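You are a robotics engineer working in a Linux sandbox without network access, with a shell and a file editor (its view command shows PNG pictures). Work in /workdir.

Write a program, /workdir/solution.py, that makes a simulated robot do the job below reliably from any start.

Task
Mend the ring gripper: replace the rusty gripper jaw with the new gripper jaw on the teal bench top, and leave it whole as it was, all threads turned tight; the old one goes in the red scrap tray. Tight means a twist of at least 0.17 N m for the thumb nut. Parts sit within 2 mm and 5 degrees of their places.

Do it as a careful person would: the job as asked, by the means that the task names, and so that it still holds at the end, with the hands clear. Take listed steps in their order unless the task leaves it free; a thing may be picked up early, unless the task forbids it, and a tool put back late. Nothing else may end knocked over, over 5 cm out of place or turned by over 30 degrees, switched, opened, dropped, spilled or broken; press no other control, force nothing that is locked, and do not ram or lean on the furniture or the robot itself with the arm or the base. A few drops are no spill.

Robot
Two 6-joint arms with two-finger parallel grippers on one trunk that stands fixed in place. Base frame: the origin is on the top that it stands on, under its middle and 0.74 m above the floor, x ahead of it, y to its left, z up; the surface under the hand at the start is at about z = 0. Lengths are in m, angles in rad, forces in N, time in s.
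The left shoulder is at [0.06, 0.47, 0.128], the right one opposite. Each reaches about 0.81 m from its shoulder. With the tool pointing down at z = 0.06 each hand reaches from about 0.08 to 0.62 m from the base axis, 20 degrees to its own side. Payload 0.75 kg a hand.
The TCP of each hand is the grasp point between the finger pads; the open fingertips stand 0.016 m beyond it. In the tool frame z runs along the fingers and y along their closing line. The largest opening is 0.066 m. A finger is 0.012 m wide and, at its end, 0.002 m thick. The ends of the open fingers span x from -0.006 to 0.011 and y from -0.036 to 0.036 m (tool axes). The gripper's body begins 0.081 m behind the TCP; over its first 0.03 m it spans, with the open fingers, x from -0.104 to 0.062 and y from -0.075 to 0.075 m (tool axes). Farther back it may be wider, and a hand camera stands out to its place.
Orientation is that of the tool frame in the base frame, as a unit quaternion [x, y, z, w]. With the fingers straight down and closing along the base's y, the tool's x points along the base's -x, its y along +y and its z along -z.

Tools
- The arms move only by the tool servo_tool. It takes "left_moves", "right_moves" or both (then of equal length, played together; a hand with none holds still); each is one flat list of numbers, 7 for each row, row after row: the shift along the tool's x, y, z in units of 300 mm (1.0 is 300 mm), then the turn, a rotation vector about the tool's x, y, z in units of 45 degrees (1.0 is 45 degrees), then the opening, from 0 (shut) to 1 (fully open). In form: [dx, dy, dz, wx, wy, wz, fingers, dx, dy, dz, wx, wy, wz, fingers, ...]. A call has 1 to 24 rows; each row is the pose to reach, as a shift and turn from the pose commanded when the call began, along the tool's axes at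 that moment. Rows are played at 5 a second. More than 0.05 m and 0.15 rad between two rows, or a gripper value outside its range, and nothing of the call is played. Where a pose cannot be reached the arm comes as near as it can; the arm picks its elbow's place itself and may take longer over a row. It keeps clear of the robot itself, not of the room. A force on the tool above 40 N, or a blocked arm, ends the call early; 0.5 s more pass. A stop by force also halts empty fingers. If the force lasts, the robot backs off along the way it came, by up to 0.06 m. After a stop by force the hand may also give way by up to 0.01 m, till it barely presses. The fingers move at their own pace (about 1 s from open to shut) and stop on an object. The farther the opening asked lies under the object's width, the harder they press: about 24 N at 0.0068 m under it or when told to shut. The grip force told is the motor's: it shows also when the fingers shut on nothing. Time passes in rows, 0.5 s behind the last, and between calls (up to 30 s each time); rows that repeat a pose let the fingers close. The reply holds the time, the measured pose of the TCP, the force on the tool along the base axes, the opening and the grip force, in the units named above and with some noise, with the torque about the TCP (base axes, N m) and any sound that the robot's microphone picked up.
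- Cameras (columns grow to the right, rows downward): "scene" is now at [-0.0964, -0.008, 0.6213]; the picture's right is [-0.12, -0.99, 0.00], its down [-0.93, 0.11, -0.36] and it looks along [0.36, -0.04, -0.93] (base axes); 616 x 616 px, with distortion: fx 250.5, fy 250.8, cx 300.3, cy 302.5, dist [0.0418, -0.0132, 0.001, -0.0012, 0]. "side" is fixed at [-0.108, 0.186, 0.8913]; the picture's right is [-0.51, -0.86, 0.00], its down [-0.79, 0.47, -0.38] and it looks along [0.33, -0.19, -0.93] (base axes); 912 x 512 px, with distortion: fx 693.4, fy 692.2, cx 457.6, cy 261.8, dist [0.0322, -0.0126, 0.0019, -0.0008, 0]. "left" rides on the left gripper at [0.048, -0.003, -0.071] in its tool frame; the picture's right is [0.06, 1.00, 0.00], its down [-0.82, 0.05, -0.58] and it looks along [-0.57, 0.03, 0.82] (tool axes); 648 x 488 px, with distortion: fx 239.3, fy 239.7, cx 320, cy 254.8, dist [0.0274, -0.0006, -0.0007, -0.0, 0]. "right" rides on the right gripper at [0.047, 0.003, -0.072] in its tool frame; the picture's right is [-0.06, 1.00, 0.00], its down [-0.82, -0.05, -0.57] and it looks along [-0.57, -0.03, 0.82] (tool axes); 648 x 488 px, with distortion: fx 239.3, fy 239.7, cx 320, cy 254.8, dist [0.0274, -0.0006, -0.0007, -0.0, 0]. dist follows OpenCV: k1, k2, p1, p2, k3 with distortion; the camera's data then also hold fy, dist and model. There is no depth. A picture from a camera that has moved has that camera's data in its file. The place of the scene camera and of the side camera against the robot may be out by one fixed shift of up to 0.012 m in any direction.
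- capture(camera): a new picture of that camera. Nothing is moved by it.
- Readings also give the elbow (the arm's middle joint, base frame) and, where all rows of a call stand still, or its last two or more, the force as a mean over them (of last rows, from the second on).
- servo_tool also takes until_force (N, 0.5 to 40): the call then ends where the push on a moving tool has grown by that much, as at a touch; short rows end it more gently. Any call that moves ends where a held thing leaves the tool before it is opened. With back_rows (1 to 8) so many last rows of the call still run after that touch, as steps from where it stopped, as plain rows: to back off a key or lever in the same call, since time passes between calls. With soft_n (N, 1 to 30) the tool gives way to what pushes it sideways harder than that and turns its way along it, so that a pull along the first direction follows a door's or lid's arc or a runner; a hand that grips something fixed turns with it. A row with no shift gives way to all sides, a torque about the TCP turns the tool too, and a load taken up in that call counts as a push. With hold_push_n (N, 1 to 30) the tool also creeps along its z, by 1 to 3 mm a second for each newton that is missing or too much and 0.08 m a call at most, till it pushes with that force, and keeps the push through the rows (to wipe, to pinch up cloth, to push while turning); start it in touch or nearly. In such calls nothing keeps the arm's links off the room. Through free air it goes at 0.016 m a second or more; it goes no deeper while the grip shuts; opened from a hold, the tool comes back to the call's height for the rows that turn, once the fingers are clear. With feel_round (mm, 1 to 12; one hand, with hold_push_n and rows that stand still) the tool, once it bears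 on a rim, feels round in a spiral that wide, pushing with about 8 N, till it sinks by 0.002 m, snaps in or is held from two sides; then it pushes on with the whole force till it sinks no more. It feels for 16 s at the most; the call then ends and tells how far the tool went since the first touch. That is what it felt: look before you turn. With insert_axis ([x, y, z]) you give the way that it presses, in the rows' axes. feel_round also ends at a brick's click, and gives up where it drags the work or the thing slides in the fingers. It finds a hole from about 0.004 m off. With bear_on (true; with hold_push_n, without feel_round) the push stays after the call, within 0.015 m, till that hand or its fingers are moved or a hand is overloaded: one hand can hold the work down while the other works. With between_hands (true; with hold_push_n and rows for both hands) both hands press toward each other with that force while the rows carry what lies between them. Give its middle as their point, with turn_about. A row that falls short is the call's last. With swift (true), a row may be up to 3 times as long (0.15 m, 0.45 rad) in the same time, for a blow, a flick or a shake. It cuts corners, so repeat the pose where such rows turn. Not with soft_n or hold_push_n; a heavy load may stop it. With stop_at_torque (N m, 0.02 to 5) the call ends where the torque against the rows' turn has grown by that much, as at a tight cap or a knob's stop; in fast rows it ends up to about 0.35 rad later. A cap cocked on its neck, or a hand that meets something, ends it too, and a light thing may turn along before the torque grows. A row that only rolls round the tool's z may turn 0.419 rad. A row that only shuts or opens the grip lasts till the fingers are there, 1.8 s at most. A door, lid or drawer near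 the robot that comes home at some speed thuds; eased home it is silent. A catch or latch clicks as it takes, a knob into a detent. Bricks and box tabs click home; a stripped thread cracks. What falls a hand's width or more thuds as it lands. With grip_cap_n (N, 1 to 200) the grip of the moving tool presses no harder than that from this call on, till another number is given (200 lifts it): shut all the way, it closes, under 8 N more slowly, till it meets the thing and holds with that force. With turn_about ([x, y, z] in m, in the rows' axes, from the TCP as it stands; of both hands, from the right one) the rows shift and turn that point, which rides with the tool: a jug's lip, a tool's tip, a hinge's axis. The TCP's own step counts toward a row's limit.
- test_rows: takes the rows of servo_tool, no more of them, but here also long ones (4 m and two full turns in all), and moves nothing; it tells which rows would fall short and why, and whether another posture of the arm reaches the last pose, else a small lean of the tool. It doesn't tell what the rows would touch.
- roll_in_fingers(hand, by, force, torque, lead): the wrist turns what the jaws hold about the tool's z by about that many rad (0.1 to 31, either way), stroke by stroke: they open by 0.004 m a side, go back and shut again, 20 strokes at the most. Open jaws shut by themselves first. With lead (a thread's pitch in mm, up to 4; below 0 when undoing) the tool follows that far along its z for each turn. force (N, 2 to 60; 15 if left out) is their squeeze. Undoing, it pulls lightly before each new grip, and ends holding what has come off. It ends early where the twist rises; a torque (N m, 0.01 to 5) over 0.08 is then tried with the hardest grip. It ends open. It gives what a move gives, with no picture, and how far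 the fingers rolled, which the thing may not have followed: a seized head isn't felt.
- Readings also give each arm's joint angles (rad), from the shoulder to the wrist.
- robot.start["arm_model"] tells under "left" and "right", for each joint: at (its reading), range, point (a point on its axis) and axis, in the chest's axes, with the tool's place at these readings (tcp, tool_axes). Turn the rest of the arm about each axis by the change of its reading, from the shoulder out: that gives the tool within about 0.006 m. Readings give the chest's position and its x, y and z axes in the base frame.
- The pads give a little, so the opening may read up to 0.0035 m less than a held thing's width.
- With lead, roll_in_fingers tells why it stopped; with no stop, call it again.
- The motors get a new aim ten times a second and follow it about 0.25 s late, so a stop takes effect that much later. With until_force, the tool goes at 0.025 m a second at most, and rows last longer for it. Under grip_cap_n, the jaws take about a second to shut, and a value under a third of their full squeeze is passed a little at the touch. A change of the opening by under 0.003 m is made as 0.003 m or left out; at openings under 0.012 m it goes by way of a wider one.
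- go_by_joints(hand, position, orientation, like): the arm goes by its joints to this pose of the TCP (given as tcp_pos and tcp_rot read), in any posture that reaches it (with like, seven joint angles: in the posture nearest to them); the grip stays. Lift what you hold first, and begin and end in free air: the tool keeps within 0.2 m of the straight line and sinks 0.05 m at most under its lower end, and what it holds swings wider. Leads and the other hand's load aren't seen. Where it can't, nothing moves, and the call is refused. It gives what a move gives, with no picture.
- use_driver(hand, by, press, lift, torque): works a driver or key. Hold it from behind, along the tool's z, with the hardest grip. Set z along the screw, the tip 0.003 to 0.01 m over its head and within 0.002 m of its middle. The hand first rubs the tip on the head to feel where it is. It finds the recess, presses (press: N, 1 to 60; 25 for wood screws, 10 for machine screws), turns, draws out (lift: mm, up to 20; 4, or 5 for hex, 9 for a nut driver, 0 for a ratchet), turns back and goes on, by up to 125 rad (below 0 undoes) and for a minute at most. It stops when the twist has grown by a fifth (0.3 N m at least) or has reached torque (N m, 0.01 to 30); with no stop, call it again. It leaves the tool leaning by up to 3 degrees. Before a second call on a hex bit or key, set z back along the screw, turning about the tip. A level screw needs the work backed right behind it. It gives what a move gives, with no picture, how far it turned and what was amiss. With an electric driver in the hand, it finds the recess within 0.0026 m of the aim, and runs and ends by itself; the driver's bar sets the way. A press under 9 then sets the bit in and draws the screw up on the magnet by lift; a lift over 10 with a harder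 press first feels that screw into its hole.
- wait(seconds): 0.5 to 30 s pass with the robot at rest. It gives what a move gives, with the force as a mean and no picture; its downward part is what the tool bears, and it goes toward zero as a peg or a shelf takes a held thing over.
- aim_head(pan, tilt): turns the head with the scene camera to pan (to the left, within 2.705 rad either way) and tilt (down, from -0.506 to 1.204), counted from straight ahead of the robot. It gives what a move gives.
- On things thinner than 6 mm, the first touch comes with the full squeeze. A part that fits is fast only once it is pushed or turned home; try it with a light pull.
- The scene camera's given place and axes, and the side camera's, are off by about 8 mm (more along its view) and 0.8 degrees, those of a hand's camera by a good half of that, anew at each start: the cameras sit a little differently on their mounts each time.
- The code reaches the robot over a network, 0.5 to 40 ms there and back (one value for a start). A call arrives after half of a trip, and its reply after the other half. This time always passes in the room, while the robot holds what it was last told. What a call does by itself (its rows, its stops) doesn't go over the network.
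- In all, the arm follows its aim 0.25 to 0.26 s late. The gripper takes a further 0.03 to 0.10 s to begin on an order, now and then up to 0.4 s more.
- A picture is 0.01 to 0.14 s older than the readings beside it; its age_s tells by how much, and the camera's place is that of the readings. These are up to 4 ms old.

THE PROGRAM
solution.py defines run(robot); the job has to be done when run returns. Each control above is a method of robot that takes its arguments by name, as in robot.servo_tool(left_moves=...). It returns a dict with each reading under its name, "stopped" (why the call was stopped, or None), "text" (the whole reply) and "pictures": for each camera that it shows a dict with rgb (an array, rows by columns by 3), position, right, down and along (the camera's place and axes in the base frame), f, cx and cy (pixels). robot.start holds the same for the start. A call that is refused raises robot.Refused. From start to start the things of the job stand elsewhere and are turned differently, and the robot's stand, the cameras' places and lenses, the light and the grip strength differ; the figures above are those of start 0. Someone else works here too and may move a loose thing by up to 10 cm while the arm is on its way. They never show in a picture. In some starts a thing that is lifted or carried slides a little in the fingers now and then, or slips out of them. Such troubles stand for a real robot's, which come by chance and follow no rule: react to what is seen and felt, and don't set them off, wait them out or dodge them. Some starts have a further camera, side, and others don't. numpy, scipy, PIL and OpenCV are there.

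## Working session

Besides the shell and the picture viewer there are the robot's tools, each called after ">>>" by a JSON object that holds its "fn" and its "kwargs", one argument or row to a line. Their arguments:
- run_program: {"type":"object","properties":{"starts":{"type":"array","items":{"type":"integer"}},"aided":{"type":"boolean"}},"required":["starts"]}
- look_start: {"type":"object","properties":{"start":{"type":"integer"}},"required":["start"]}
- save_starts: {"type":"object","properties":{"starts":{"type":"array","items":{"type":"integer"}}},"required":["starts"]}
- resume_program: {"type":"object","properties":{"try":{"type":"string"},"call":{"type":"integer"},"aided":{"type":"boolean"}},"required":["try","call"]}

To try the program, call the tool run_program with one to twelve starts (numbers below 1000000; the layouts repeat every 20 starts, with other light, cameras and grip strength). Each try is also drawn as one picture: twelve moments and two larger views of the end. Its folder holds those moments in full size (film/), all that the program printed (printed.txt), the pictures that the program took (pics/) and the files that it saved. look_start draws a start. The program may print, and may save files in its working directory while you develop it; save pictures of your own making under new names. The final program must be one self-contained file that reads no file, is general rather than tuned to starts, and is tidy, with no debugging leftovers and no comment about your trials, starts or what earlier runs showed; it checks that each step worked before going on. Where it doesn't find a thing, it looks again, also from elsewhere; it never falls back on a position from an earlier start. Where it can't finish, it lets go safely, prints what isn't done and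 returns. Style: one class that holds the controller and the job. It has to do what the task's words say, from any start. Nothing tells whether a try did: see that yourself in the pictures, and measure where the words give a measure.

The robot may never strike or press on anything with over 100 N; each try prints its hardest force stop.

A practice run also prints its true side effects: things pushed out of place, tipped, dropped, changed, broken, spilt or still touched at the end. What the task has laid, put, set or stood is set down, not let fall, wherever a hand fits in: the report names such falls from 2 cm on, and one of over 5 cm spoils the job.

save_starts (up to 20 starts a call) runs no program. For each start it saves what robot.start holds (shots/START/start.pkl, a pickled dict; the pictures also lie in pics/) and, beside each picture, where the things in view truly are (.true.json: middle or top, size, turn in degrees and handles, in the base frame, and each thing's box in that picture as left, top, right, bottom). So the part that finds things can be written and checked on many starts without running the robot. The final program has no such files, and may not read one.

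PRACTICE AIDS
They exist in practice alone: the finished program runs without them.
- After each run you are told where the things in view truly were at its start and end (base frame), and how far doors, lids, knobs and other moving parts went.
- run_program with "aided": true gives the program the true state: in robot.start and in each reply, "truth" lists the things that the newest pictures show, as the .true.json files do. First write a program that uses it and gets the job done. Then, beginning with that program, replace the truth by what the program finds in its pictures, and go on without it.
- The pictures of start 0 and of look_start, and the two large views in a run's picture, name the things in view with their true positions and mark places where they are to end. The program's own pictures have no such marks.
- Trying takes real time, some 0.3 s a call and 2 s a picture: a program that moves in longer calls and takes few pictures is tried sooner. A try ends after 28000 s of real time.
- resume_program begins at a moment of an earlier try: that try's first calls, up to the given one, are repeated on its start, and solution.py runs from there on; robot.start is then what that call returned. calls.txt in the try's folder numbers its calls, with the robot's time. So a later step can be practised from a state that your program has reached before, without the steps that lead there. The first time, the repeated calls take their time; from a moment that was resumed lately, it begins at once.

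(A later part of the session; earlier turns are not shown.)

```bash
cd /workdir && sed -n 1,460p part4.py
```

```text
class RingGripperRepair:
    """The controller of both arms and the job they do."""

    def __init__(self, robot):
        self.robot = robot
        self.arms = [self.make_arm(hand) for hand in HANDS]
        self.read(robot.start)
        for arm in self.arms:
            arm.aim = arm.angles
        self.fixture, self.scene_mount, self.bench = SAME, SAME, None
        self.furniture = MAST + [(SHOULDER, standing(*arm.points[0, :2])) for arm in self.arms]
        self.nuts = [thing(f'thumb nut {i + 1}', NUT, 'brass', standing(*stud, NUT_SEAT)) for i, stud in enumerate(STUDS)]
        self.ring = thing('guard ring', RING, 'orange', standing(0, 0, RING_SEAT))
        self.cover = thing('jaw cover', COVER, 'steel', standing(0, 0, COVER_SEAT))
        self.jaws = [thing('jaw', JAW, 'steel', standing(0, 0, JAW_SEAT, slot) @ frame((JAW_RADIUS, 0, 0))) for slot in SLOTS]
        self.rusty_jaw, self.new_jaw = None, thing('new jaw', JAW, 'steel')
        self.tray = thing('scrap tray', TRAY, 'red')
        self.things = [*self.nuts, self.ring, self.cover, *self.jaws, self.new_jaw, self.tray]

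    # ---- The job --------------------------------------------------------------------------------
    def run(self):
        steps = [('find the ring gripper', self.prepare)]
        steps += [(f'take off the {part.name}', partial(self.take_off, part)) for part in (*self.nuts, self.ring, self.cover)]
        steps += [('find the rusty jaw', self.find_rust), ('put the rusty jaw in the tray', self.scrap)]
        steps += [(f'fit the {part.name}', partial(self.fit, part)) for part in (self.new_jaw, self.cover, self.ring)]
        steps += [(f'screw on the {nut.name}', partial(self.screw_on, nut)) for nut in self.nuts]
        steps += [('check the ring gripper', self.check_whole)]
        while steps and self.attempt(*steps[0]):
            steps.pop(0)
        self.attempt('get the hands clear', self.finish)
        print('Not done: ' + '; '.join(name for name, _ in steps) if steps else 'The ring gripper is mended.')

    def attempt(self, name, step, tries=10):
        for _ in range(tries):
            try:
                self.loosen_empty_hand()
                step()
                return True
            except Exception as trouble:
                print(f'Trying to {name}: {trouble}')
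        return False

    def prepare(self):
        for self.arm in self.arms:
            self.go(self.parking())
        self.survey()
        self.arm = min(self.arms, key=lambda arm: norm(arm.points[0, :2] - self.fixture[:2, 3]))
        self.use(self.arm)

    def take_off(self, part):
        if part.state == 'lost':
            self.find(part)
        if part.kind is NUT and part.state in ('home', 'threaded'):
            self.unscrew(part)
        if part.state != 'held' and centre_of(part.kind.form, part.pose)[2] > 45 * MM:
            self.fetch(part)
        if part.state == 'held':
            self.put_aside(part)

    def find_rust(self):
        for yaw in (None, 0, 120 * DEG, -120 * DEG):
            view = self.visit(self.fixture[:3, 3] + (0, 0, COVER_SEAT), yaw)
            rust = tinted(view, 'rust')
            shares = [rust[covered(view, [(JAW.form, jaw.pose)]) & ~view.blind].sum() for jaw in self.jaws]
            if view.located and max(shares) > 150 + 3 * sorted(shares)[1]:
                self.rusty_jaw = self.jaws[int(np.argmax(shares))]
                self.rusty_jaw.name, self.rusty_jaw.tint = 'rusty jaw', 'rust'
                self.new_jaw.seat = self.rusty_jaw.seat
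                return
        raise Trouble('no jaw looks rustier than the others')

    def scrap(self):
        jaw, tray = self.rusty_jaw, self.tray
        for part in (tray, jaw):
            if part.state == 'lost':
                self.find(part)
        if not self.in_tray(jaw) or jaw.fallen and self.ways(jaw, JAW.grips + JAW.pinches, [jaw.pose], 1 * MM):
            goal = self.bring(jaw, [standing(*placed(tray.pose, (x * MM, 0, 0))[:2], TRAY_FLOOR, yaw)
                                    for x in (0, 25, -25) for yaw in np.arange(8) * TURN / 8])
            self.travel(lifted(goal, HOVER) @ inv(jaw.held))
            self.confirm(self.look(), tray)
            self.set_down(goal)
            self.confirm(self.leave(jaw), jaw)
        view = self.visit(tray.pose[:3, 3])
        self.confirm(view, tray)
        self.confirm(view, jaw)
        if not self.in_tray(jaw):
            raise Trouble('the rusty jaw is not in the tray')

    def in_tray(self, part):
        place = placed(inv(self.tray.pose), centre_of(part.kind.form, part.pose))
        return part.state == 'loose' and (np.abs(place) < np.array([60, 45, 36]) * MM).all()

    def fit(self, part):
        seat = self.fixture @ part.seat
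        self.bring(part, [seat])
        self.insert(part, seat)
        self.set_down(seat)
        self.look()
        if part.pose[2, 3] > seat[2, 3] + 3.5 * MM:
            raise Trouble(f'the {part.name} sticks above its seat')
        self.check_seat(self.leave(part), part)

    def check_seat(self, view, part):
        """Goes by the majority of three views, from different sides, on whether a part sits in its place."""
        seat, votes = self.fixture @ part.seat, [self.sits(view, part)]
        for yaw in heading(self.tool()) + np.radians([90, -90]):
            if len(votes) < 2 or votes[0] != votes[1]:
                view = self.visit(seat[:3, 3], yaw)
                votes.append(self.sits(view, part))
        if not votes[-1]:
            self.confirm(view, part)
            raise Trouble(f'the {part.name} does not sit in its place')
        part.state, part.pose = 'home', seat

    def sits(self, view, part):
        fit = fit_pose(view, [(part.kind.form, SAME)], self.fixture @ part.seat, spread(0.2 * MM, 0.2 * DEG),
                       self.solids(part), (3, 2, 2))
        return view.located and fit.share > 0.6 and fit.count > 15

    def check_whole(self):
        unsure = [*self.nuts, self.ring]
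        for yaw in np.radians([0, 120, -120]):
            view = self.visit(self.fixture[:3, 3] + (0, 0, NUT_GRIP), yaw)
            unsure = [part for part in unsure if not self.sits(view, part)]
            if not unsure:
                return
        raise Trouble(f'the {unsure[0].name} is not seen in its place')

    def finish(self):
        if self.arm.load:
            self.put_aside(self.arm.load)
        self.travel(self.parking())

    # ---- Nuts -----------------------------------------------------------------------------------
    def unscrew(self, nut):
        """Turns a nut off, stroke by stroke, and ends holding it."""
        first, last = self.wrist_span(nut)
        left = THREAD - self.reach_nut(nut, first)
        for count in range(40):
            stroke, ahead = last - first, 1 * MM
            if count < 2:
                stroke, ahead = min(stroke, 0.8 * (count + 1)), 3 * MM
            elif left > 0.6 * stroke * PITCH / TURN:
                stroke = min(stroke, left / PITCH * TURN - stroke / 2)
            self.grip_nut(nut, first, ahead)
            self.roll(stroke)
            left -= stroke / TURN * PITCH
            nut.pose = lifted(self.fixture @ nut.seat, min(THREAD - left, THREAD))
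            if left < 2 * PITCH and self.comes_off(nut):
                self.lift(nut)
                return
            self.let_go(NUT_OPENING)
            if left < -2 * PITCH:
                break
        raise Trouble(f'the {nut.name} does not come off')

    def screw_on(self, nut):
        if nut.state != 'threaded':
            self.bring(nut, [self.fixture @ nut.seat @ standing(0, 0, 0, yaw) for yaw in np.arange(12) * TURN / 12])
        first, last = self.wrist_span(nut)
        if nut.state == 'held':
            self.start_thread(nut, first, last)
            left = THREAD - (last - first) / TURN * PITCH
        else:
            left = self.reach_nut(nut, last) - 0.6 * MM
        while left > -3 * PITCH:
            stroke = min(last - first, max(left, 0) / PITCH * TURN + 1.7)
            self.grip_nut(nut, last, 1 * MM)
            met_seat = self.roll(-stroke, stop_at_torque=SEATING_TORQUE)['stopped']
            self.let_go(NUT_OPENING)
            left -= stroke / TURN * PITCH
            nut.pose = lifted(self.fixture @ nut.seat, max(left, 0))
            if (met_seat or left < -1.5 * PITCH) and self.tighten(nut, (first + last) / 2):
                nut.pose = self.fixture @ nut.seat
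                return self.check_seat(self.leave(nut, 'threaded'), nut)
        raise Trouble(f'the {nut.name} does not get tight')

    def start_thread(self, nut, first, last):
        """Sets the held nut on its stud and turns it till a light pull no longer lifts it."""
        self.insert(nut, standing(*(self.fixture @ nut.seat)[:3, 3], last - heading(inv(nut.held))))
        self.roll(first - last)
        if self.comes_off(nut):
            self.lift(nut)
            self.put_aside(nut)
            raise Trouble(f'the thread of the {nut.name} did not take')
        self.let_go(NUT_OPENING)
        nut.state = 'threaded'

    def tighten(self, nut, yaw):
        """Quick, short strokes that end with the fingers slipping; tells whether the nut stood up to them."""
        torques = []
        for _ in range(6):
            self.grip_nut(nut, yaw + 0.2, 3 * MM)
            torques.append(self.roll(-0.4)[self.arm.hand + '_wrist_torque'][2])
            self.let_go(NUT_OPENING)
        return np.mean(torques[2:]) > TIGHT_TORQUE

    def wrist_span(self, nut):
        """The first and last heading of the longest turn that the hand has room for over a nut's stud."""
        place, step = np.r_[(self.fixture @ nut.seat)[:2, 3], NUT_GRIP], TURN / 36
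        free = [self.access(self.arm, pointing_down(place, i * step), hand_balls(NUT_OPENING), nut) > MARGIN for i in range(36)]
        runs = [(len(list(itertools.takewhile(bool, np.roll(free, -i)))), i) for i in range(36)]
        length, start = max(runs)
        if length < 10:
            raise Trouble(f'there is no room to turn the {nut.name}')
        return start * step, (start + length - 1) * step

    def over_nut(self, nut, yaw, ahead):
        return pointing_down(np.r_[(self.fixture @ nut.seat)[:2, 3], NUT_GRIP], yaw) @ frame((-ahead, 0, 0))

    def reach_nut(self, nut, yaw):
        """Brings the open fingers down round a nut on its stud; returns how high it stands over its seat."""
        tool, seat = self.over_nut(nut, yaw, 1 * MM), self.fixture @ nut.seat
        height = np.clip(nut.pose[2, 3] - seat[2, 3], 0, THREAD)
        self.set_fingers(NUT_OPENING)
        self.travel(lifted(tool, 35 * MM))
        self.confirm(self.look(), nut)
        if not self.over_seat(nut, nut.pose, 4 * MM):
            nut.state = 'loose'
            raise Trouble(f'the {nut.name} is not on its stud')
        nut.pose = lifted(seat, height)
        self.lower(tool)
        self.look()
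        nut.state = 'threaded'
        return height

    def grip_nut(self, nut, yaw, ahead):
        arm, tool = self.arm, self.over_nut(nut, yaw, ahead)
        angles = angles_for(arm, tool)
        if angles is None:
            raise Trouble(f'the wrist does not reach round the {nut.name}')
        self.roll((angles[5] - arm.angles[5]) * np.sign(slope_at(arm)[5, 5]))
        self.trim(tool, tolerances(0.9, 1.8, 1.2, 4))
        self.grip(nut, NUT.grips[0])

    def comes_off(self, nut):
        """Pulls lightly at the gripped nut, and tells whether it follows."""
        before = self.tool()
        self.dip(self.arm.angles, -8 * MM)
        if self.tool()[2, 3] < before[2, 3] + 2 * MM:
            return False
        if nut.state != 'held':
            nut.pose = lifted(self.fixture @ nut.seat, THREAD)
            self.take(nut, before)
        return True

    # ---- Handling parts -------------------------------------------------------------------------
    def bring(self, part, goals):
        """Gets a part into a hand that can take it to one of the goals, if need be by way of the bench."""
        wanted = self.ways(part, part.kind.grips, goals[:1] if part.kind is NUT else goals, MARGIN)
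        for _ in range(6):
            if part.state != 'held':
                self.fetch(part, wanted)
            balls = hand_balls(part.hold.opening, part)
            for goal in goals if self.well_held(part) else ():
                if self.access(self.arm, goal @ inv(part.held), balls, part) > MARGIN / 2:
                    return goal
            self.put_aside(part, wanted)
        raise Trouble(f'no grip takes the {part.name} to its place')

    def well_held(self, part):
        miss = gap(part.held, inv(part.hold.pose))
        if part.kind is NUT:
            straight = norm(miss[:2]) < 2.5 * MM and norm(part.held[:2, 2]) < 4 * DEG
        else:
            straight = norm(miss[:2]) < 6 * MM and norm(miss[3:]) < 12 * DEG
        return part.seen and part.hold.rank == 0 and straight and abs(miss[2]) < 7 * MM

    def gripping(self, part, pose, hold):
        """The tool pose of a hold on a part, with the finger tips kept off what the part lies on."""
        floor = placed(pose, part.kind.form.corners)[:, 2].min()
        return raised(pose @ hold.pose, hand_balls(hold.opening), floor + 1.5 * MM)

    def ways(self, part, holds, poses, margin):
        """The pairs of arm and hold that keep this margin at one of these poses of a part; the best come first."""
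        ways = []
        for arm, hold in itertools.product(self.arms, holds):
            spare, tool = max(((self.access(arm, tool, hand_balls(hold.opening), part), tool) for tool in
                               (self.gripping(part, pose, hold) for pose in poses)), key=lambda one: one[0])
            if spare > margin:
                wound = angles_for(arm, tool)[5] * arm.axes[5, 2] * (part.kind is NUT)
                stretch = max(norm(tool[:2, 3] - arm.points[0, :2]) - np.mean(REACH), 0)
                ease = min(spare, 2 * MARGIN) + (3 * (arm is self.arm) + wound) * MM - stretch / 10
                ways.append(Record(arm=arm, hold=hold, order=(spare < 1 * MM, hold.rank, -ease)))
        return sorted(ways, key=lambda way: way.order)

    def fetch(self, part, wanted=()):
        """Picks a part up, in one of the wanted ways if it can, and in another way after each miss."""
        if part.state == 'lost':
            self.find(part)
        ways = self.ways(part, part.kind.grips + part.kind.pinches, [part.pose], -2.5 * MM)
        if not ways:
            part.state = 'lost' if part.state == 'loose' else part.state
            raise Trouble(f'no hand gets at the {part.name}')
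        useful = lambda way: any(way.arm is one.arm and way.hold is one.hold for one in wanted)
        ways.sort(key=lambda way: (way.order[0], not useful(way), useful(way) and way.arm is not wanted[0].arm))
        way = ways[part.misses // 2 % len(ways)]
        hold, part.misses = way.hold, part.misses + 1
        self.use(way.arm)
        self.set_fingers(hold.opening)
        self.travel(lifted(self.gripping(part, part.pose, hold), HOVER))
        self.confirm(self.look(), part)
        if self.access(way.arm, self.gripping(part, part.pose, hold), hand_balls(hold.opening), part) < -3.5 * MM:
            raise Trouble(f'the {part.name} lies out of the reach of the fingers')
        self.lower(self.gripping(part, part.pose, hold))
        self.confirm(self.look(), part)
        self.trim(self.gripping(part, part.pose, hold), tolerances(0.7, 1.5, 1, 1.2))
        self.grip(part, hold)
        part.misses = 0
        if part.kind is not NUT or not self.over_seat(part, part.pose, 4 * MM):
            self.take(part, self.tool())
        elif not self.comes_off(part):
            part.state = 'threaded'
            raise Trouble(f'the {part.name} is still on its thread')
        self.lift(part)

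    def grip(self, part, hold):
        self.set_fingers(0)
        if abs(self.arm.opening - hold.width) > 3 * MM:
            raise Trouble(f'the fingers did not shut on the {part.name}')
        part.hold = hold

    def take(self, part, tool):
        self.arm.load, part.state = part, 'held'
        part.held = part.gripped = inv(tool) @ part.pose
        self.bench |= norm(BENCH_GRID - centre_of(part.kind.form, part.pose), axis=2) < 55 * MM

    def lift(self, part):
        self.go(lifted(self.tool(), 25 * MM), pace=5 * MM)
        self.look()

    def put_aside(self, part, wanted=()):
        """Sets the held part down on a free piece of the bench, as upright as it can, and where it can be taken again."""
        arm, balls = self.arm, hand_balls(part.hold.opening + 12 * MM, part)
        places = self.free_places(part.kind.space, [arm] + [way.arm for way in wanted[:1]])
        poses = [self.laid(part, yaw) for yaw in heading(self.tool()) + np.arange(8) * TURN / 8]
        for margin, place in itertools.product((2 * MARGIN, MARGIN / 2), places):
            goals = [frame(place) @ pose for pose in poses]
            goals = [goal for goal in goals if self.access(arm, goal @ inv(part.held), balls, part) > margin]
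            for goal in sorted(goals, key=lambda goal: abs(angles_for(arm, goal @ inv(part.held))[5] - arm.angles[5])):
                if self.can_retake(part, goal, wanted, margin):
                    self.bench &= norm(BENCH_GRID - place, axis=2) > 1 * MM
                    self.travel(lifted(goal, HOVER) @ inv(part.held))
                    self.look()
                    self.set_down(goal)
                    return self.confirm(self.leave(part), part)
        raise Trouble(f'there is no room for the {part.name} on the bench')

    def laid(self, part, yaw):
        """The most upright pose in which the held part can be laid on the bench by a hand with about this heading."""
        pose = pointing_down((0, 0, 0), yaw) @ part.held
        tilts = [tilt for tilt in part.kind.tilts if abs(tilt - tilt_of(pose)) < LEAN] or [tilt_of(pose)]
        return grounded(part.kind.form, tipped(pose, tilts[0]))

    def can_retake(self, part, pose, wanted, margin):
        if tilt_of(pose) > SLANT:
            righting = [hold for hold in part.kind.pinches if hold.rank * DEG < tilt_of(pose) - SLANT]
            rolls = circle(0, 0, 0, margin, 4)[:, :3]
            return all(self.ways(part, righting, [frame(roll) @ pose], margin) for roll in rolls)
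        return not wanted or any(self.access(way.arm, pose @ way.hold.pose, hand_balls(way.hold.opening), part) > margin
                                 for way in wanted)

    def set_down(self, goal):
        """Lowers the held part till it rests at goal."""
        self.lower(self.before_landing(goal, CLEAR + 1 * MM))
        self.land(self.arm.load.pose[2, 3] - goal[2, 3] + 2.5 * MM)

    def leave(self, part, state='loose'):
        """Lets go of a part, draws back and takes a look."""
        self.let_go(part.hold.opening + 10 * MM)
        part.state, part.fallen = state, False
        self.go(lifted(self.tool(), 35 * MM), pace=12 * MM)
        return self.look()

    def insert(self, part, seat):
        """Feels the held part past the heights at which it may stick, measuring it anew before each touch."""
        self.travel(lifted(seat, 40 * MM) @ inv(part.held))
        self.look()
        for catch in part.kind.catches:
            goal = lifted(seat, catch)
            self.lower(self.before_landing(goal, CLEAR))
            for attempt in range(16):
                bias = 0.25 * MM * np.sqrt(max(attempt - 1, 0)) * np.array([np.cos(2.4 * attempt), np.sin(2.4 * attempt), 0])
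                self.line_up(frame(bias) @ goal)
                if not self.well_held(part):
                    raise Trouble(f'the {part.name} has slid in the fingers')
                self.land(CLEAR + 3.5 * MM)
                if part.pose[2, 3] < goal[2, 3] - 1.6 * MM:
                    self.look()
                    if part.pose[2, 3] < goal[2, 3] - 1 * MM:
                        break
                self.dip(self.arm.angles, -CLEAR - 1 * MM)
            else:
                raise Trouble(f'the {part.name} does not go in')

    def line_up(self, goal):
        """Brings the held part to where a short landing takes it to goal."""
        part = self.arm.load
        for _ in range(3):
            if not self.look().located:
                raise Trouble('the ring gripper does not show in the picture')
            tool, point = self.before_landing(goal, CLEAR), part.held[:3, 3]
            if self.trim(tool, part.kind.tolerance, point, tries=0):
                return
            self.trim(tool, part.kind.tolerance, point)

    def before_landing(self, goal, height):
        """The tool pose from which the shoulder alone lowers the held part by height to goal."""
        held = self.arm.load.held
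        way = slope_at(self.arm, held[:3, 3])[:, 1]
        return nudged(goal, way * height / way[2]) @ inv(held)

    # ---- Finding things -------------------------------------------------------------------------
    def survey(self):
        """Finds the ring gripper, the bare bench and what stands round it with the scene camera."""
        parts = self.assembly()
        for aim in (None, (0, 1.2), (0.7, 1.1), (-0.7, 1.1), (0, 0.8)):
            if aim:
                self.read(self.robot.aim_head(pan=aim[0], tilt=aim[1]))
            view = self.scene_view()
            guesses = [standing(*place[:2], 0, yaw) for place in patches(view, tinted(view, 'orange'), (15, 200), RING_SEAT)
                       for yaw in np.arange(36) * TURN / 36]
            fit = best_fit(view, parts, guesses, spread((0.01, 0.01, 0.008), np.radians((0.8, 0.8, 8))), (), 8, 6)
            if fit.share > 0.62:
                break
        else:
            raise Trouble('the ring gripper is nowhere to be seen')
        given, level = view.pose, standing(*fit.pose[:2, 3], 0, yaw_of(fit.pose))
        view.pose = level @ inv(fit.pose) @ view.pose
        centring = inv(find_mast(view))
        view.pose, self.fixture = centring @ view.pose, centring @ level
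        self.scene_mount = self.scene_mount @ inv(given) @ view.pose
        for part in self.things:
            if part.state == 'home':
                part.pose = self.fixture @ part.seat
        self.bench = shown(view, cv2.medianBlur(tinted(view, 'teal').astype(np.uint8), 5) > 0, BENCH_GRID)
        self.discover(view, self.tray)
        wall = standing(BENCH_GRID[0, self.bench.sum(0) > 10, 0].max() + 5 * MM, 0)
        leaflet = find_leaflet(view, covered(view, self.solids(), 3))
        self.furniture = self.furniture[:4] + [(WALL, wall)] + ([] if leaflet is None else [(LEAFLET, leaflet)])

    def scene_view(self):
        view = make_view(self.robot.capture(camera='scene')['pictures']['scene'])
        view.pose = view.pose @ self.scene_mount
        return view

    def free_places(self, space, arms):
        """Places of bare bench, this wide around; first those near the hand and in easy reach of the arms."""
        bare = cv2.distanceTransform(np.pad(self.bench, 1).astype(np.uint8), cv2.DIST_L2, 5)[1:-1, 1:-1] * 10 * MM
        places = BENCH_GRID[::2, ::2][bare[::2, ::2] > space]
        for form, pose in self.solids(self.arm.load):
            places = places[distance_to(form, placed(inv(pose), places * (1, 1, 0) + (0, 0, pose[2, 3]))) > space]
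        strain = np.array([np.abs(norm(places[:, :2] - arm.points[0, :2], axis=1) - np.mean(REACH)) for arm in arms])
        cost = sum(norm(places[:, :2] - pose[:2, 3], axis=1) for pose in (self.tool(), self.fixture))
        cost += 4 * np.maximum(strain - 60 * MM, 0).sum(0) + 4 * np.maximum(0.06 - places[:, 0], 0)
        cost += 4 * np.maximum(0.17 - norm(places, axis=1), 0)
        return [places[i] for i in np.argsort(cost) if strain[:, i].max() < np.ptp(REACH) / 2]
```

```bash
cd /workdir && sed -n 461,903p part4.py
```

```text
    def find(self, part):
        """Looks for a thing where it was last, then where its colour shows, then all over the bench."""
        def places():
            if part.pose is not None:
                yield part.pose[:3, 3] * (1, 1, 0)
                yield from self.sightings(view, part)[:2] if view else ()
            if not self.arm.load:
                self.travel(self.parking())
            yield from self.sightings(self.scene_view(), part)[:4]
            yield from placed(self.fixture, circle(0, 0, 0, 80 * MM, 6)[:, :3])
            yield from itertools.product((0.3, 0.12, -0.03), (0.3, 0.15, 0, -0.15, -0.3), (0,))

        part.state, view = 'lost', None
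        for place in map(np.array, places()):
            if self.viewpoint(place):
                view = self.visit(place)
                if self.discover(view, part):
                    return
        raise Trouble(f'the {part.name} is nowhere to be seen')

    def viewpoint(self, place, facing=None):
        """An arm and a pose of its hand from which the camera sees place past the fingers, or None."""
        for arm in sorted(self.arms, key=lambda arm: arm is not self.arm)[:1 if self.arm.load else 2]:
            way, balls = place[:2] - arm.points[0, :2], hand_balls(FULL_OPENING, arm.load)
            yaws = np.radians([0, 45, -45, 90, -90, 135, -135, 180]) + (np.arctan2(*way[::-1]) if facing is None else facing)
            for back, yaw in itertools.product((-0.02, 0.02) if arm.load else (0.02, -0.03, 0.09), yaws):
                tool = pointing_down(place, yaw) @ frame((back, 0, 0))
                tool = raised(tool, balls, max(self.level(), place[2] + HOVER))
                eye, target = placed(inv(self.fixture), [placed(tool, arm.mount[:3, 3]), place + (0, 0, 10 * MM)])
                in_view = norm(target[:2]) < 60 * MM or not hidden(target[None], eye, BODY)[0]
                if in_view and self.access(arm, tool, balls, None) > 3 * MARGIN:
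                    return arm, tool
        return None

    def visit(self, place, facing=None):
        found = self.viewpoint(place, facing)
        if not found:
            raise Trouble('no hand gets near enough for a look')
        self.use(found[0])
        self.travel(found[1])
        if not self.arm.load:
            self.set_fingers(FULL_OPENING)
        return self.look()

    def sightings(self, view, part):
        """Places where the view shows a patch of a thing's colour that is no other known thing."""
        alike = [(other.kind.form, other.pose) for other in self.things
                 if other is not part and other.state != 'lost' and (other.tint == part.tint or part.tint == 'steel')]
        alike += self.furniture + [(BODY, self.fixture)] * (part.tint == 'steel')
        return patches(view, tinted(view, part.tint) & ~covered(view, alike, 3), part.kind.area, 15 * MM)

    def discover(self, view, part):
        """Fits a thing, in each way it can lie, to the patches of its colour and to where it was last."""
        kind, eye, others, places = part.kind, view.pose[:3, 3], self.solids(part), []
        rays = [(place - eye) / (place[2] - eye[2]) for place in self.sightings(view, part)[:3]]
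        for floor in kind.floors:
            spots = [eye + ray * (floor + 15 * MM - eye[2]) for ray in rays]
            spots += [] if part.pose is None else [centre_of(kind.form, part.pose)]
            places += [(*spot[:2], floor) for spot in spots
                       if floor == 0 or room(frame((*spot[:2], floor)), np.zeros((1, 4)), others) < 15 * MM]
        yaw, fits = yaw_of(part.pose) if kind.holes else 0, []
        for poses in kind.rests:
            guesses = [standing(*place, yaw) @ pose for place in places for pose in poses]
            fit = best_fit(view, [(kind.form, SAME)], guesses, self.doubt_about(poses[0], 6 * MM, 8 * DEG), others,
                           50 if kind.holes else 24)
            if fit.count and self.is_free(part, fit.pose):
                fits.append(fit)
        return bool(fits) and self.accept(self.refine(view, part, max(fits, key=merit), 60 * DEG), part)

    def follow(self, view, part):
        """Measures a thing that is about where it was."""
        shapes, others, doubt = [(part.kind.form, SAME)], self.solids(part), self.doubt_about(part.pose, 3 * MM, 4 * DEG)
        fit = max(fit_pose(view, shapes, part.pose, doubt, others),
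                  best_fit(view, shapes, [part.pose], doubt, others, 25), key=merit)
        return self.accept(self.refine(view, part, fit, 12 * DEG), part)

    def refine(self, view, part, fit, yaw_span):
        """Tries whether a poorly fitting thing rather leans, or lies higher or lower, and finds a flange's yaw."""
        form, others = part.kind.form, self.solids(part)
        centre = frame(centre_of(form, SAME))
        tilts = [(0, 0, 0), *np.vstack([circle(0, 0, 0, tilt * DEG, 8)[:, :3] for tilt in (7, 15)])]
        for _ in range(3):
            if part.kind.holes:
                fit = match_holes(view, form, fit, self.doubt_about(fit.pose, 3 * MM, 4 * DEG), others, yaw_span)
            if fit.share > 0.74 or part.kind is TRAY:
                break
            guesses = [lifted(fit.pose @ centre @ frame(turn=tilt) @ inv(centre), rise * MM)
                       for tilt in tilts for rise in (-5, 0, 5)]
            rival = best_fit(view, [(form, SAME)], guesses, spread(3 * MM, 4 * DEG), others, 30, 8)
            if better(fit, rival, 0.06) is fit:
                break
            fit = rival
        return fit

    def doubt_about(self, pose, shift, yaw):
        """What stands upright stands truly so; what has fallen over may lean on something."""
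        tilt = 0.7 * DEG if min(tilt_of(pose), np.pi - tilt_of(pose)) < 3 * DEG else 4 * DEG
        return spread((shift, shift, 2 * MM), (tilt, tilt, yaw))

    def is_free(self, part, pose):
        """Tells that no other thing of the same kind is known to be at this pose."""
        form = part.kind.form
        return all(norm(centre_of(form, pose) - centre_of(form, other.pose)) > 12 * MM for other in self.things
                   if other.kind is part.kind and other is not part and other.state != 'lost')

    def accept(self, fit, part):
        if fit.share < 0.58 or fit.count < 25 or not self.is_free(part, fit.pose):
            return False
        part.pose = fit.pose
        if part.state == 'lost':
            part.state = 'loose'
        return True

    def confirm(self, view, part):
        """Makes sure that a thing is still where the hand expects it."""
        if part.state == 'home':
            if not view.located:
                raise Trouble('the ring gripper does not show in the picture')
        elif not self.follow(view, part):
            part.state = 'lost'
            self.discover(view, part)
            raise Trouble(f'the {part.name} is not where it was')

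    # ---- Room -----------------------------------------------------------------------------------
    def assembly(self):
        return [(BODY, SAME)] + [(part.kind.form, part.seat) for part in self.things if part.state == 'home']

    def solids(self, without=None):
        return [(BODY, self.fixture)] + [(part.kind.form, part.pose) for part in self.things
                                         if part is not without and part.state != 'lost']

    def level(self):
        """The height at which things can be carried over all that stands on the bench."""
        return OVERHEAD + max(placed(pose, form.corners)[:, 2].max() for form, pose in self.solids(self.arm.load))

    def access(self, arm, tool, balls, part):
        """The room that an arm keeps, from all but the part it deals with, as it comes straight down to this pose."""
        if -tool[2, 2] < np.cos(LEAN) or abs(tool[2, 1]) > np.sin(SLANT) \
                or not REACH[0] < norm(tool[:2, 3] - arm.points[0, :2]) < REACH[1]:
            return -1.0
        top = raised(tool, balls, self.level())
        if angles_for(arm, tool, 0.1) is None or angles_for(arm, top, 0.1) is None:
            return -1.0
        made_for_it = part is None or self.over_seat(part, tool @ pointing_down((0, 0, 0), 0), 12 * MM)
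        solids = self.furniture + ([] if made_for_it else self.solids(part))
        return min(room(lifted(tool, height), balls, solids) for height in np.linspace(0, top[2, 3] - tool[2, 3], 3))

    def over_seat(self, part, pose, distance):
        """Tells whether a pose is about upright and within this distance of the plumb line through the part's seat."""
        return part.seat is not None and tilt_of(pose) < 15 * DEG \
            and norm(pose[:2, 3] - (self.fixture @ part.seat)[:2, 3]) < distance

    def parking(self):
        return pointing_down((0.24, 0.96 * self.arm.points[0, 1], 0.29), 0)

    # ---- Readings and calibration ---------------------------------------------------------------
    def make_arm(self, hand):
        start = self.robot.start
        model = start['arm_model'][hand]
        chest, tool = frame(start['chest position']), frame(model['tcp'])
        chest[:3, :3], tool[:3, :3] = np.transpose(start['chest axes']), np.transpose(model['tool_axes'])
        rest = frame((chest @ tool)[:3, 3], turn_of(chest @ tool))
        axes = np.array(model['axis'])[JOINTS] @ chest[:3, :3].T
        errors = np.r_[np.radians([1, 1, 1, 2.5, 2.5, 2.5]),                      # offsets of the joints,
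                       np.array([8, 8, 2]) * MM, np.radians([0.2, 0.2, 1.5]),     # pose of the arm's base,
                       [0.7 * MM] * 3, [0.3 * DEG] * 3]                           # and of the camera on the hand
        return Record(hand=hand, axes=axes / norm(axes, axis=1, keepdims=True), rest_pose=rest,
                      points=placed(chest, np.array(model['point'])[JOINTS]), rest_angles=np.array(model['at'])[JOINTS],
                      limits=np.array(model['range'])[JOINTS], mount=inv(rest) @ make_view(start['pictures'][hand]).pose,
                      offsets=np.zeros(6), base=SAME, shift=SAME, doubt=np.diag(errors ** 2), lessons=[], mount_known=False, demand=0.92,
                      sag=np.zeros(6), friction=FRICTION, grip=1.0, load=None)

    def read(self, reply):
        for arm in self.arms:
            x, y, z, w = reply[arm.hand + '_tcp_rot']
            sine = norm((x, y, z))
            pose = frame(reply[arm.hand + '_tcp_pos'], np.array((x, y, z)) * 2 * np.arctan2(sine, w) / max(sine, 1e-9))
            encoders = np.array(reply[arm.hand + '_joint angles'])[JOINTS]
            angles = inverse(arm, pose, encoders)
            arm.angles = encoders if angles is None or np.abs(angles - encoders).max() > 0.03 else angles
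            arm.opening = reply[arm.hand + '_width']
            if arm.load:
                arm.load.pose = true_tool(arm, arm.angles) @ arm.load.held
        return reply

    def tool(self):
        return true_tool(self.arm, self.arm.angles)

    def use(self, arm):
        """Makes arm the working one, parks the other, and calibrates it if that is still to do."""
        if arm is not self.arm:
            self.travel(self.parking())
            self.arm = arm
        if len(arm.lessons) < 3:
            self.calibrate()

    def calibrate(self):
        """Looks at the ring gripper from several sides, to learn how far the arm's readings are off."""
        arm, balls = self.arm, hand_balls(FULL_OPENING)
        way = self.fixture[:2, 3] - arm.points[0, :2]
        toward, way = np.arctan2(way[1], way[0]), way / norm(way)
        self.set_fingers(FULL_OPENING)
        for back, height, turn in ((0.06, 0.19, 0), (0.02, 0.17, 65), (0.02, 0.16, -65), (0.13, 0.15, 0),
                                   (0.09, 0.17, 30), (0.09, 0.17, -30), (0.02, 0.16, 0)):
            poses = (pointing_down(np.r_[self.fixture[:2, 3] - more * way, height if arm.lessons else 0.19], toward + turn * DEG)
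                     for more in back + np.arange(0, 0.2, 0.02))
            tool = next((pose for pose in poses if self.access(arm, pose, balls, None) > 35 * MM), None)
            if tool is not None and len(arm.lessons) < 4:
                self.travel(tool)
                self.look()
        if len(arm.lessons) < 3:
            raise Trouble(f'the {arm.hand} hand does not make out the ring gripper')

    def look(self):
        """A picture from the working hand; what the hand holds and how it stands to the ring gripper are measured."""
        arm = self.arm
        view = make_view(self.robot.capture(camera=arm.hand)['pictures'][arm.hand])
        if not arm.mount_known:
            self.find_mount(view)
        view.pose = self.tool() @ arm.mount
        mask_fingers(view, self.tool(), arm.opening)
        if arm.load:
            self.watch_load(view)
        view.located = arm.mount_known and self.locate(view)
        if arm.load:
            arm.load.pose = self.tool() @ arm.load.held
        return view

    def find_mount(self, view):
        """Measures, from the outline of the open fingers, how the camera sits on the hand."""
        arm, view.pose = self.arm, SAME
        fingers, doubt = [(finger_shape(arm.opening), inv(arm.mount))], spread(6 * MM, 0.5 * DEG)
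        fit = max((fit_pose(view, fingers, SAME, doubt, (), (8, 5, 3, 2, 2), frame(shift))
                   for shift in itertools.product(np.array([0, -4, 4, -8, 8]) * MM, repeat=3)), key=merit)
        if fit.share > arm.demand:
            arm.mount, arm.mount_known = arm.mount @ inv(fit.pose), True
        arm.demand -= 0.04

    def watch_load(self, view):
        """Measures how the held part sits in the fingers: as it was gripped or slid from there, else swung round."""
        part, tool = self.arm.load, self.tool()
        shapes, others, gripped = [(part.kind.form, SAME)], self.solids(part), tool @ part.gripped
        hinge = lever(placed(tool, (0, 0, 12 * MM)), gripped[:3, 3])
        doubt = hinge @ spread(np.array([0.2, 0.5, 1]) * MM, np.radians([0.7, 0.8, 1.5]), tool) @ hinge.T
        starts = [lifted(part.pose, -slide * MM) for slide in (0, -3, 3, 6, 9)]
        fits = [fit_pose(view, shapes, lifted(gripped, start[2, 3] - gripped[2, 3]), doubt, others, (4, 3, 2, 2), start)
                for start in starts]
        fit = max(fits, key=lambda fit: merit(fit) - 0.025 * abs(fit.pose[2, 3] - part.pose[2, 3]) / MM)
        if fit.share < 0.62:
            swung = [tool @ frame((0, 0, z * MM), (0, pitch * DEG, 0)) @ part.held
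                     for z in range(-8, 21, 2) for pitch in (0, -6, 6, -13, 13)]
            rival = best_fit(view, shapes, swung, spread(1.5 * MM, 1.5 * DEG), others, 14, 10)
            if better(fit, rival, 0.13) is rival:
                fit, part.gripped = rival, inv(tool) @ rival.pose
        if part.kind.holes:
            fit = match_holes(view, part.kind.form, fit, doubt, others, 12 * DEG)
        part.seen = fit.share > 0.52
        if part.seen:
            part.pose, part.held = fit.pose, inv(tool) @ fit.pose

    def locate(self, view):
        """Corrects the pose of a hand's picture by the ring gripper in it, and learns the arm's errors from that."""
        arm, parts, centre = self.arm, self.assembly(), self.fixture[:3, 3]
        others = [(part.kind.form, part.pose) for part in self.things if part.state not in ('home', 'lost')]
        given, tool = view.pose, inv(arm.shift) @ self.tool()
        view.pose = tool @ arm.mount
        at_tool = lever(tool[:3, 3], centre)
        effect = np.hstack([at_tool @ slope_at(arm), lever(arm.base[:3, 3], centre),
                            lever(view.pose[:3, 3], centre) @ np.kron(np.eye(2), view.pose[:3, :3])])
        doubt = effect @ arm.doubt @ effect.T + at_tool @ spread(0.7 * MM, 0.2 * DEG) @ at_tool.T
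        fit = fit_pose(view, parts, self.fixture, doubt, others)
        if len(arm.lessons) < 3 or fit.share < 0.55 or fit.count < 18:
            loose = doubt + spread(3 * MM, 1 * DEG)
            fit = search_widely(view, parts, self.fixture, loose, others)
            if fit.share < 0.55 or fit.count < 60:
                view.pose = given
                return False
            fit = fit_pose(view, parts, self.fixture, doubt, others, (3, 2, 2), fit.pose)
        view.pose = self.fixture @ inv(fit.pose) @ view.pose
        if not arm.load and all(np.abs(arm.angles - angles).max() > 0.08 for angles in arm.lessons):
            gain = arm.doubt @ effect.T @ inv(doubt)
            change = gain @ gap(self.fixture, self.fixture @ inv(fit.pose) @ self.fixture)
            arm.doubt = arm.doubt - gain @ (doubt - fit.doubt) @ gain.T
            arm.offsets, arm.base = arm.offsets + change[:6], nudged(arm.base, change[6:12])
            arm.mount = arm.mount @ frame(change[12:15], change[15:])
            arm.lessons.append(arm.angles)
        arm.shift = view.pose @ inv(self.tool() @ arm.mount) @ arm.shift
        return True

    # ---- Moving ---------------------------------------------------------------------------------
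    def travel(self, goal):
        """Goes up, across at a height that clears the things on the bench, round what is taller, and down to goal."""
        arm = self.arm
        balls, slack = hand_balls(arm.opening, arm.load), 0 if len(arm.lessons) > 1 else 20 * MM
        if norm(gap(self.tool(), goal)[[0, 1, 3, 4, 5]] / (1, 1, 20, 20, 20)) < 6 * MM:
            return self.go(goal)
        up, over = (raised(pose, balls, self.level() + slack) for pose in (self.tool(), goal))
        if up[2, 3] > self.tool()[2, 3] + 3 * MM:
            self.go(up)
        spare, path = -1, None
        for route in self.routes(over):
            rooms = [room(true_tool(arm, angles), balls, self.furniture) for angles in [arm.angles] + route]
            squeeze = min(rooms) - min(rooms[0], rooms[-1], 3 * MARGIN + slack)
            if squeeze > spare:
                spare, path = squeeze, route
            if spare > -2 * MM:
                break
        if spare < -15 * MM:
            raise Trouble(f'the {arm.hand} hand finds no way to {np.round(goal[:3, 3], 2)}')
        self.run_joints(path)
        if over[2, 3] > goal[2, 3] + 1 * MM:
            self.go(goal)

    def routes(self, goal):
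        """Paths of joint angles to goal: the straight one, ever longer detours, and a high one."""
        arm, start = self.arm, self.tool()
        ends = np.array([start[:3, 3], goal[:3, 3]])
        places = BENCH_GRID[::5, ::5].reshape(-1, 3) + (0, 0, ends[:, 2].max())
        places = places[np.abs(norm(places[:, :2] - arm.points[0, :2], axis=1) - np.mean(REACH)) < 0.12]
        places = places[np.argsort(norm(places[:, None] - ends, axis=2).sum(1))[:40]]
        detours = [[frame(place - pose[:3, 3]) @ pose for pose in (start, goal)] for place in places]
        for stops in [[], *detours, [lifted(pose, 0.33 - pose[2, 3]) for pose in (start, goal)]]:
            path = [arm.angles]
            for stop in stops + [goal]:
                leg = path and straight_path(arm, path[-1], stop)
                path = leg and path + leg
            if path:
                yield path[1:]

    def go(self, goal, pace=30 * MM):
        path = straight_path(self.arm, self.arm.angles, goal)
        if path is None:
            raise Trouble(f'the {self.arm.hand} hand cannot reach {np.round(goal[:3, 3], 2)}')
        self.run_joints(path, pace)

    def lower(self, goal):
        """Goes straight down to goal in short steps, and stops where something is in the way."""
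        drop = self.tool()[2, 3] - goal[2, 3]
        for height in np.linspace(drop, 0, max(2, int(drop / (12 * MM)) + 2))[1:]:
            step = lifted(goal, height)
            self.go(step, pace=6 * MM)
            if self.tool()[2, 3] > step[2, 3] + 4.5 * MM and self.land(2 * MM):
                self.go(lifted(self.tool(), 10 * MM))
                raise Trouble('something is in the way')

    def trim(self, goal, tolerance, point=(0, 0, 0), tries=4):
        """Brings a point of the tool within tolerance of its place at goal; tells whether it got there."""
        for attempt in range(tries + 1):
            miss = gap(self.tool() @ frame(point), goal @ frame(point))
            if (np.abs(miss) < tolerance).all():
                return True
            if attempt < tries:
                self.run_joints([self.arm.angles + fine_step(self.arm, miss, tolerance, point)])
        return False

    def dip(self, angles, depth):
        """Lowers the tool from these angles, or raises it, by the shoulder alone: the other joints stay at rest."""
        arm, shoulder = self.arm, np.eye(6)[1]
        turn = -depth / slope_at(arm)[2, 1]
        self.play([angles + arm.sag + shoulder * (turn + np.sign(turn) * arm.friction[1])])

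    def land(self, most):
        """Lowers the tool gently, by so much at most; tells whether something has stopped it."""
        angles, height, lever = self.arm.angles, self.tool()[2, 3], abs(slope_at(self.arm)[2, 1])
        for depth in lever * np.arange(0.7 * GIVE, most / lever + 3 * GIVE, 0.45 * GIVE):
            self.dip(angles, depth)
            sunk = height - self.tool()[2, 3]
            if sunk > most or depth - sunk > lever * GIVE * (1 if sunk > 0.7 * MM else 2):
                return sunk <= most
        return True

    def roll(self, angle, **options):
        """Turns the wrist anticlockwise, as seen from above."""
        arm, count = self.arm, int(np.ceil(abs(angle) / 0.401))
        step = np.eye(6)[5] * angle * np.sign(slope_at(arm)[5, 5])
        return self.play([arm.aim + step * (i + 1) / max(count, 1) for i in range(max(count, 1))], **options)

    def let_go(self, opening):
        """Takes the strain off the joints and opens the fingers."""
        arm = self.arm
        self.play([arm.angles + arm.sag])
        arm.load = None
        self.set_fingers(opening)

    def loosen_empty_hand(self):
        if self.arm.grip == 0 and not self.arm.load:
            self.let_go(max(self.arm.opening + 12 * MM, NUT_OPENING))

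    def set_fingers(self, opening):
        grip = min(opening / FULL_OPENING, 1.0)
        if grip != self.arm.grip:
            self.arm.grip = grip
            self.play([self.arm.aim] * 2)

    def run_joints(self, path, pace=30 * MM):
        """Moves through joint angles, leading each moving joint by its friction, and learns that lead."""
        arm, aims, way = self.arm, [], np.zeros(6)
        before, start = arm.angles, arm.aim
        for angles in path:
            way = np.where(np.abs(angles - before) > 3e-4, np.sign(angles - before), way)
            end = np.where(way == 0, start, angles + arm.sag + way * arm.friction)
            aims.append(end)
            before, start = angles, end
        far = np.abs(path[-1] - arm.angles).max() > 0.1
        self.play(aims, pace)
        short = np.clip(path[-1] - arm.angles, -0.02, 0.02) * (way != 0)
        arm.sag = arm.sag + short * (0.7 if far else 0.45)
        arm.friction = np.clip(arm.friction + way * short * (0.1 if far else 0.25), FRICTION / 2, FRICTION * 1.6)

    def play(self, aims, pace=30 * MM, **options):
        """Sends joint aims as rows of the tool's pose, which count from the aim sent last."""
        arm, rows = self.arm, []
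        for start, end in zip([arm.aim] + aims, aims):
            count = 1
            if np.any((end - start)[:5]):
                marks = [forward(arm, start + (end - start) * part)[0] for part in np.linspace(0, 1, 4)]
                steps = np.array([gap(a, b) for a, b in zip(marks, marks[1:])])
                count = int(3 * max(norm(steps[:, :3], axis=1).max() / pace, norm(steps[:, 3:], axis=1).max() / 0.135)) + 1
            rows += [start + (end - start) * (i + 1) / count for i in range(count)]
        for first in range(0, len(rows), 24):
            back, moves = inv(forward(arm, arm.aim)[0]), []
            for aim in rows[first:first + 24]:
                step = back @ forward(arm, aim)[0]
                moves += [*(step[:3, 3] / 0.3), *(turn_of(step) / (np.pi / 4)), arm.grip]
            reply = self.read(self.robot.servo_tool(**{arm.hand + '_moves': [float(x) for x in moves]}, **options))
            arm.aim = arm.angles if reply['stopped'] or 'out of reach' in reply['text'] else aim
            self.check_reply(reply)
            if reply['stopped']:
                break
        return reply

    def check_reply(self, reply):
        arm, why = self.arm, reply['stopped'] or ''
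        if arm.load and ('left the tool' in why or arm.opening < arm.load.hold.width - 5 * MM):
            part, arm.load = arm.load, None
            part.state, part.fallen = 'lost', True
            raise Trouble(f'the {part.name} slipped out of the fingers')
        if why and 'torque grew' not in why:
            raise Trouble(why)


def run(robot):
    RingGripperRepair(robot).run()
```

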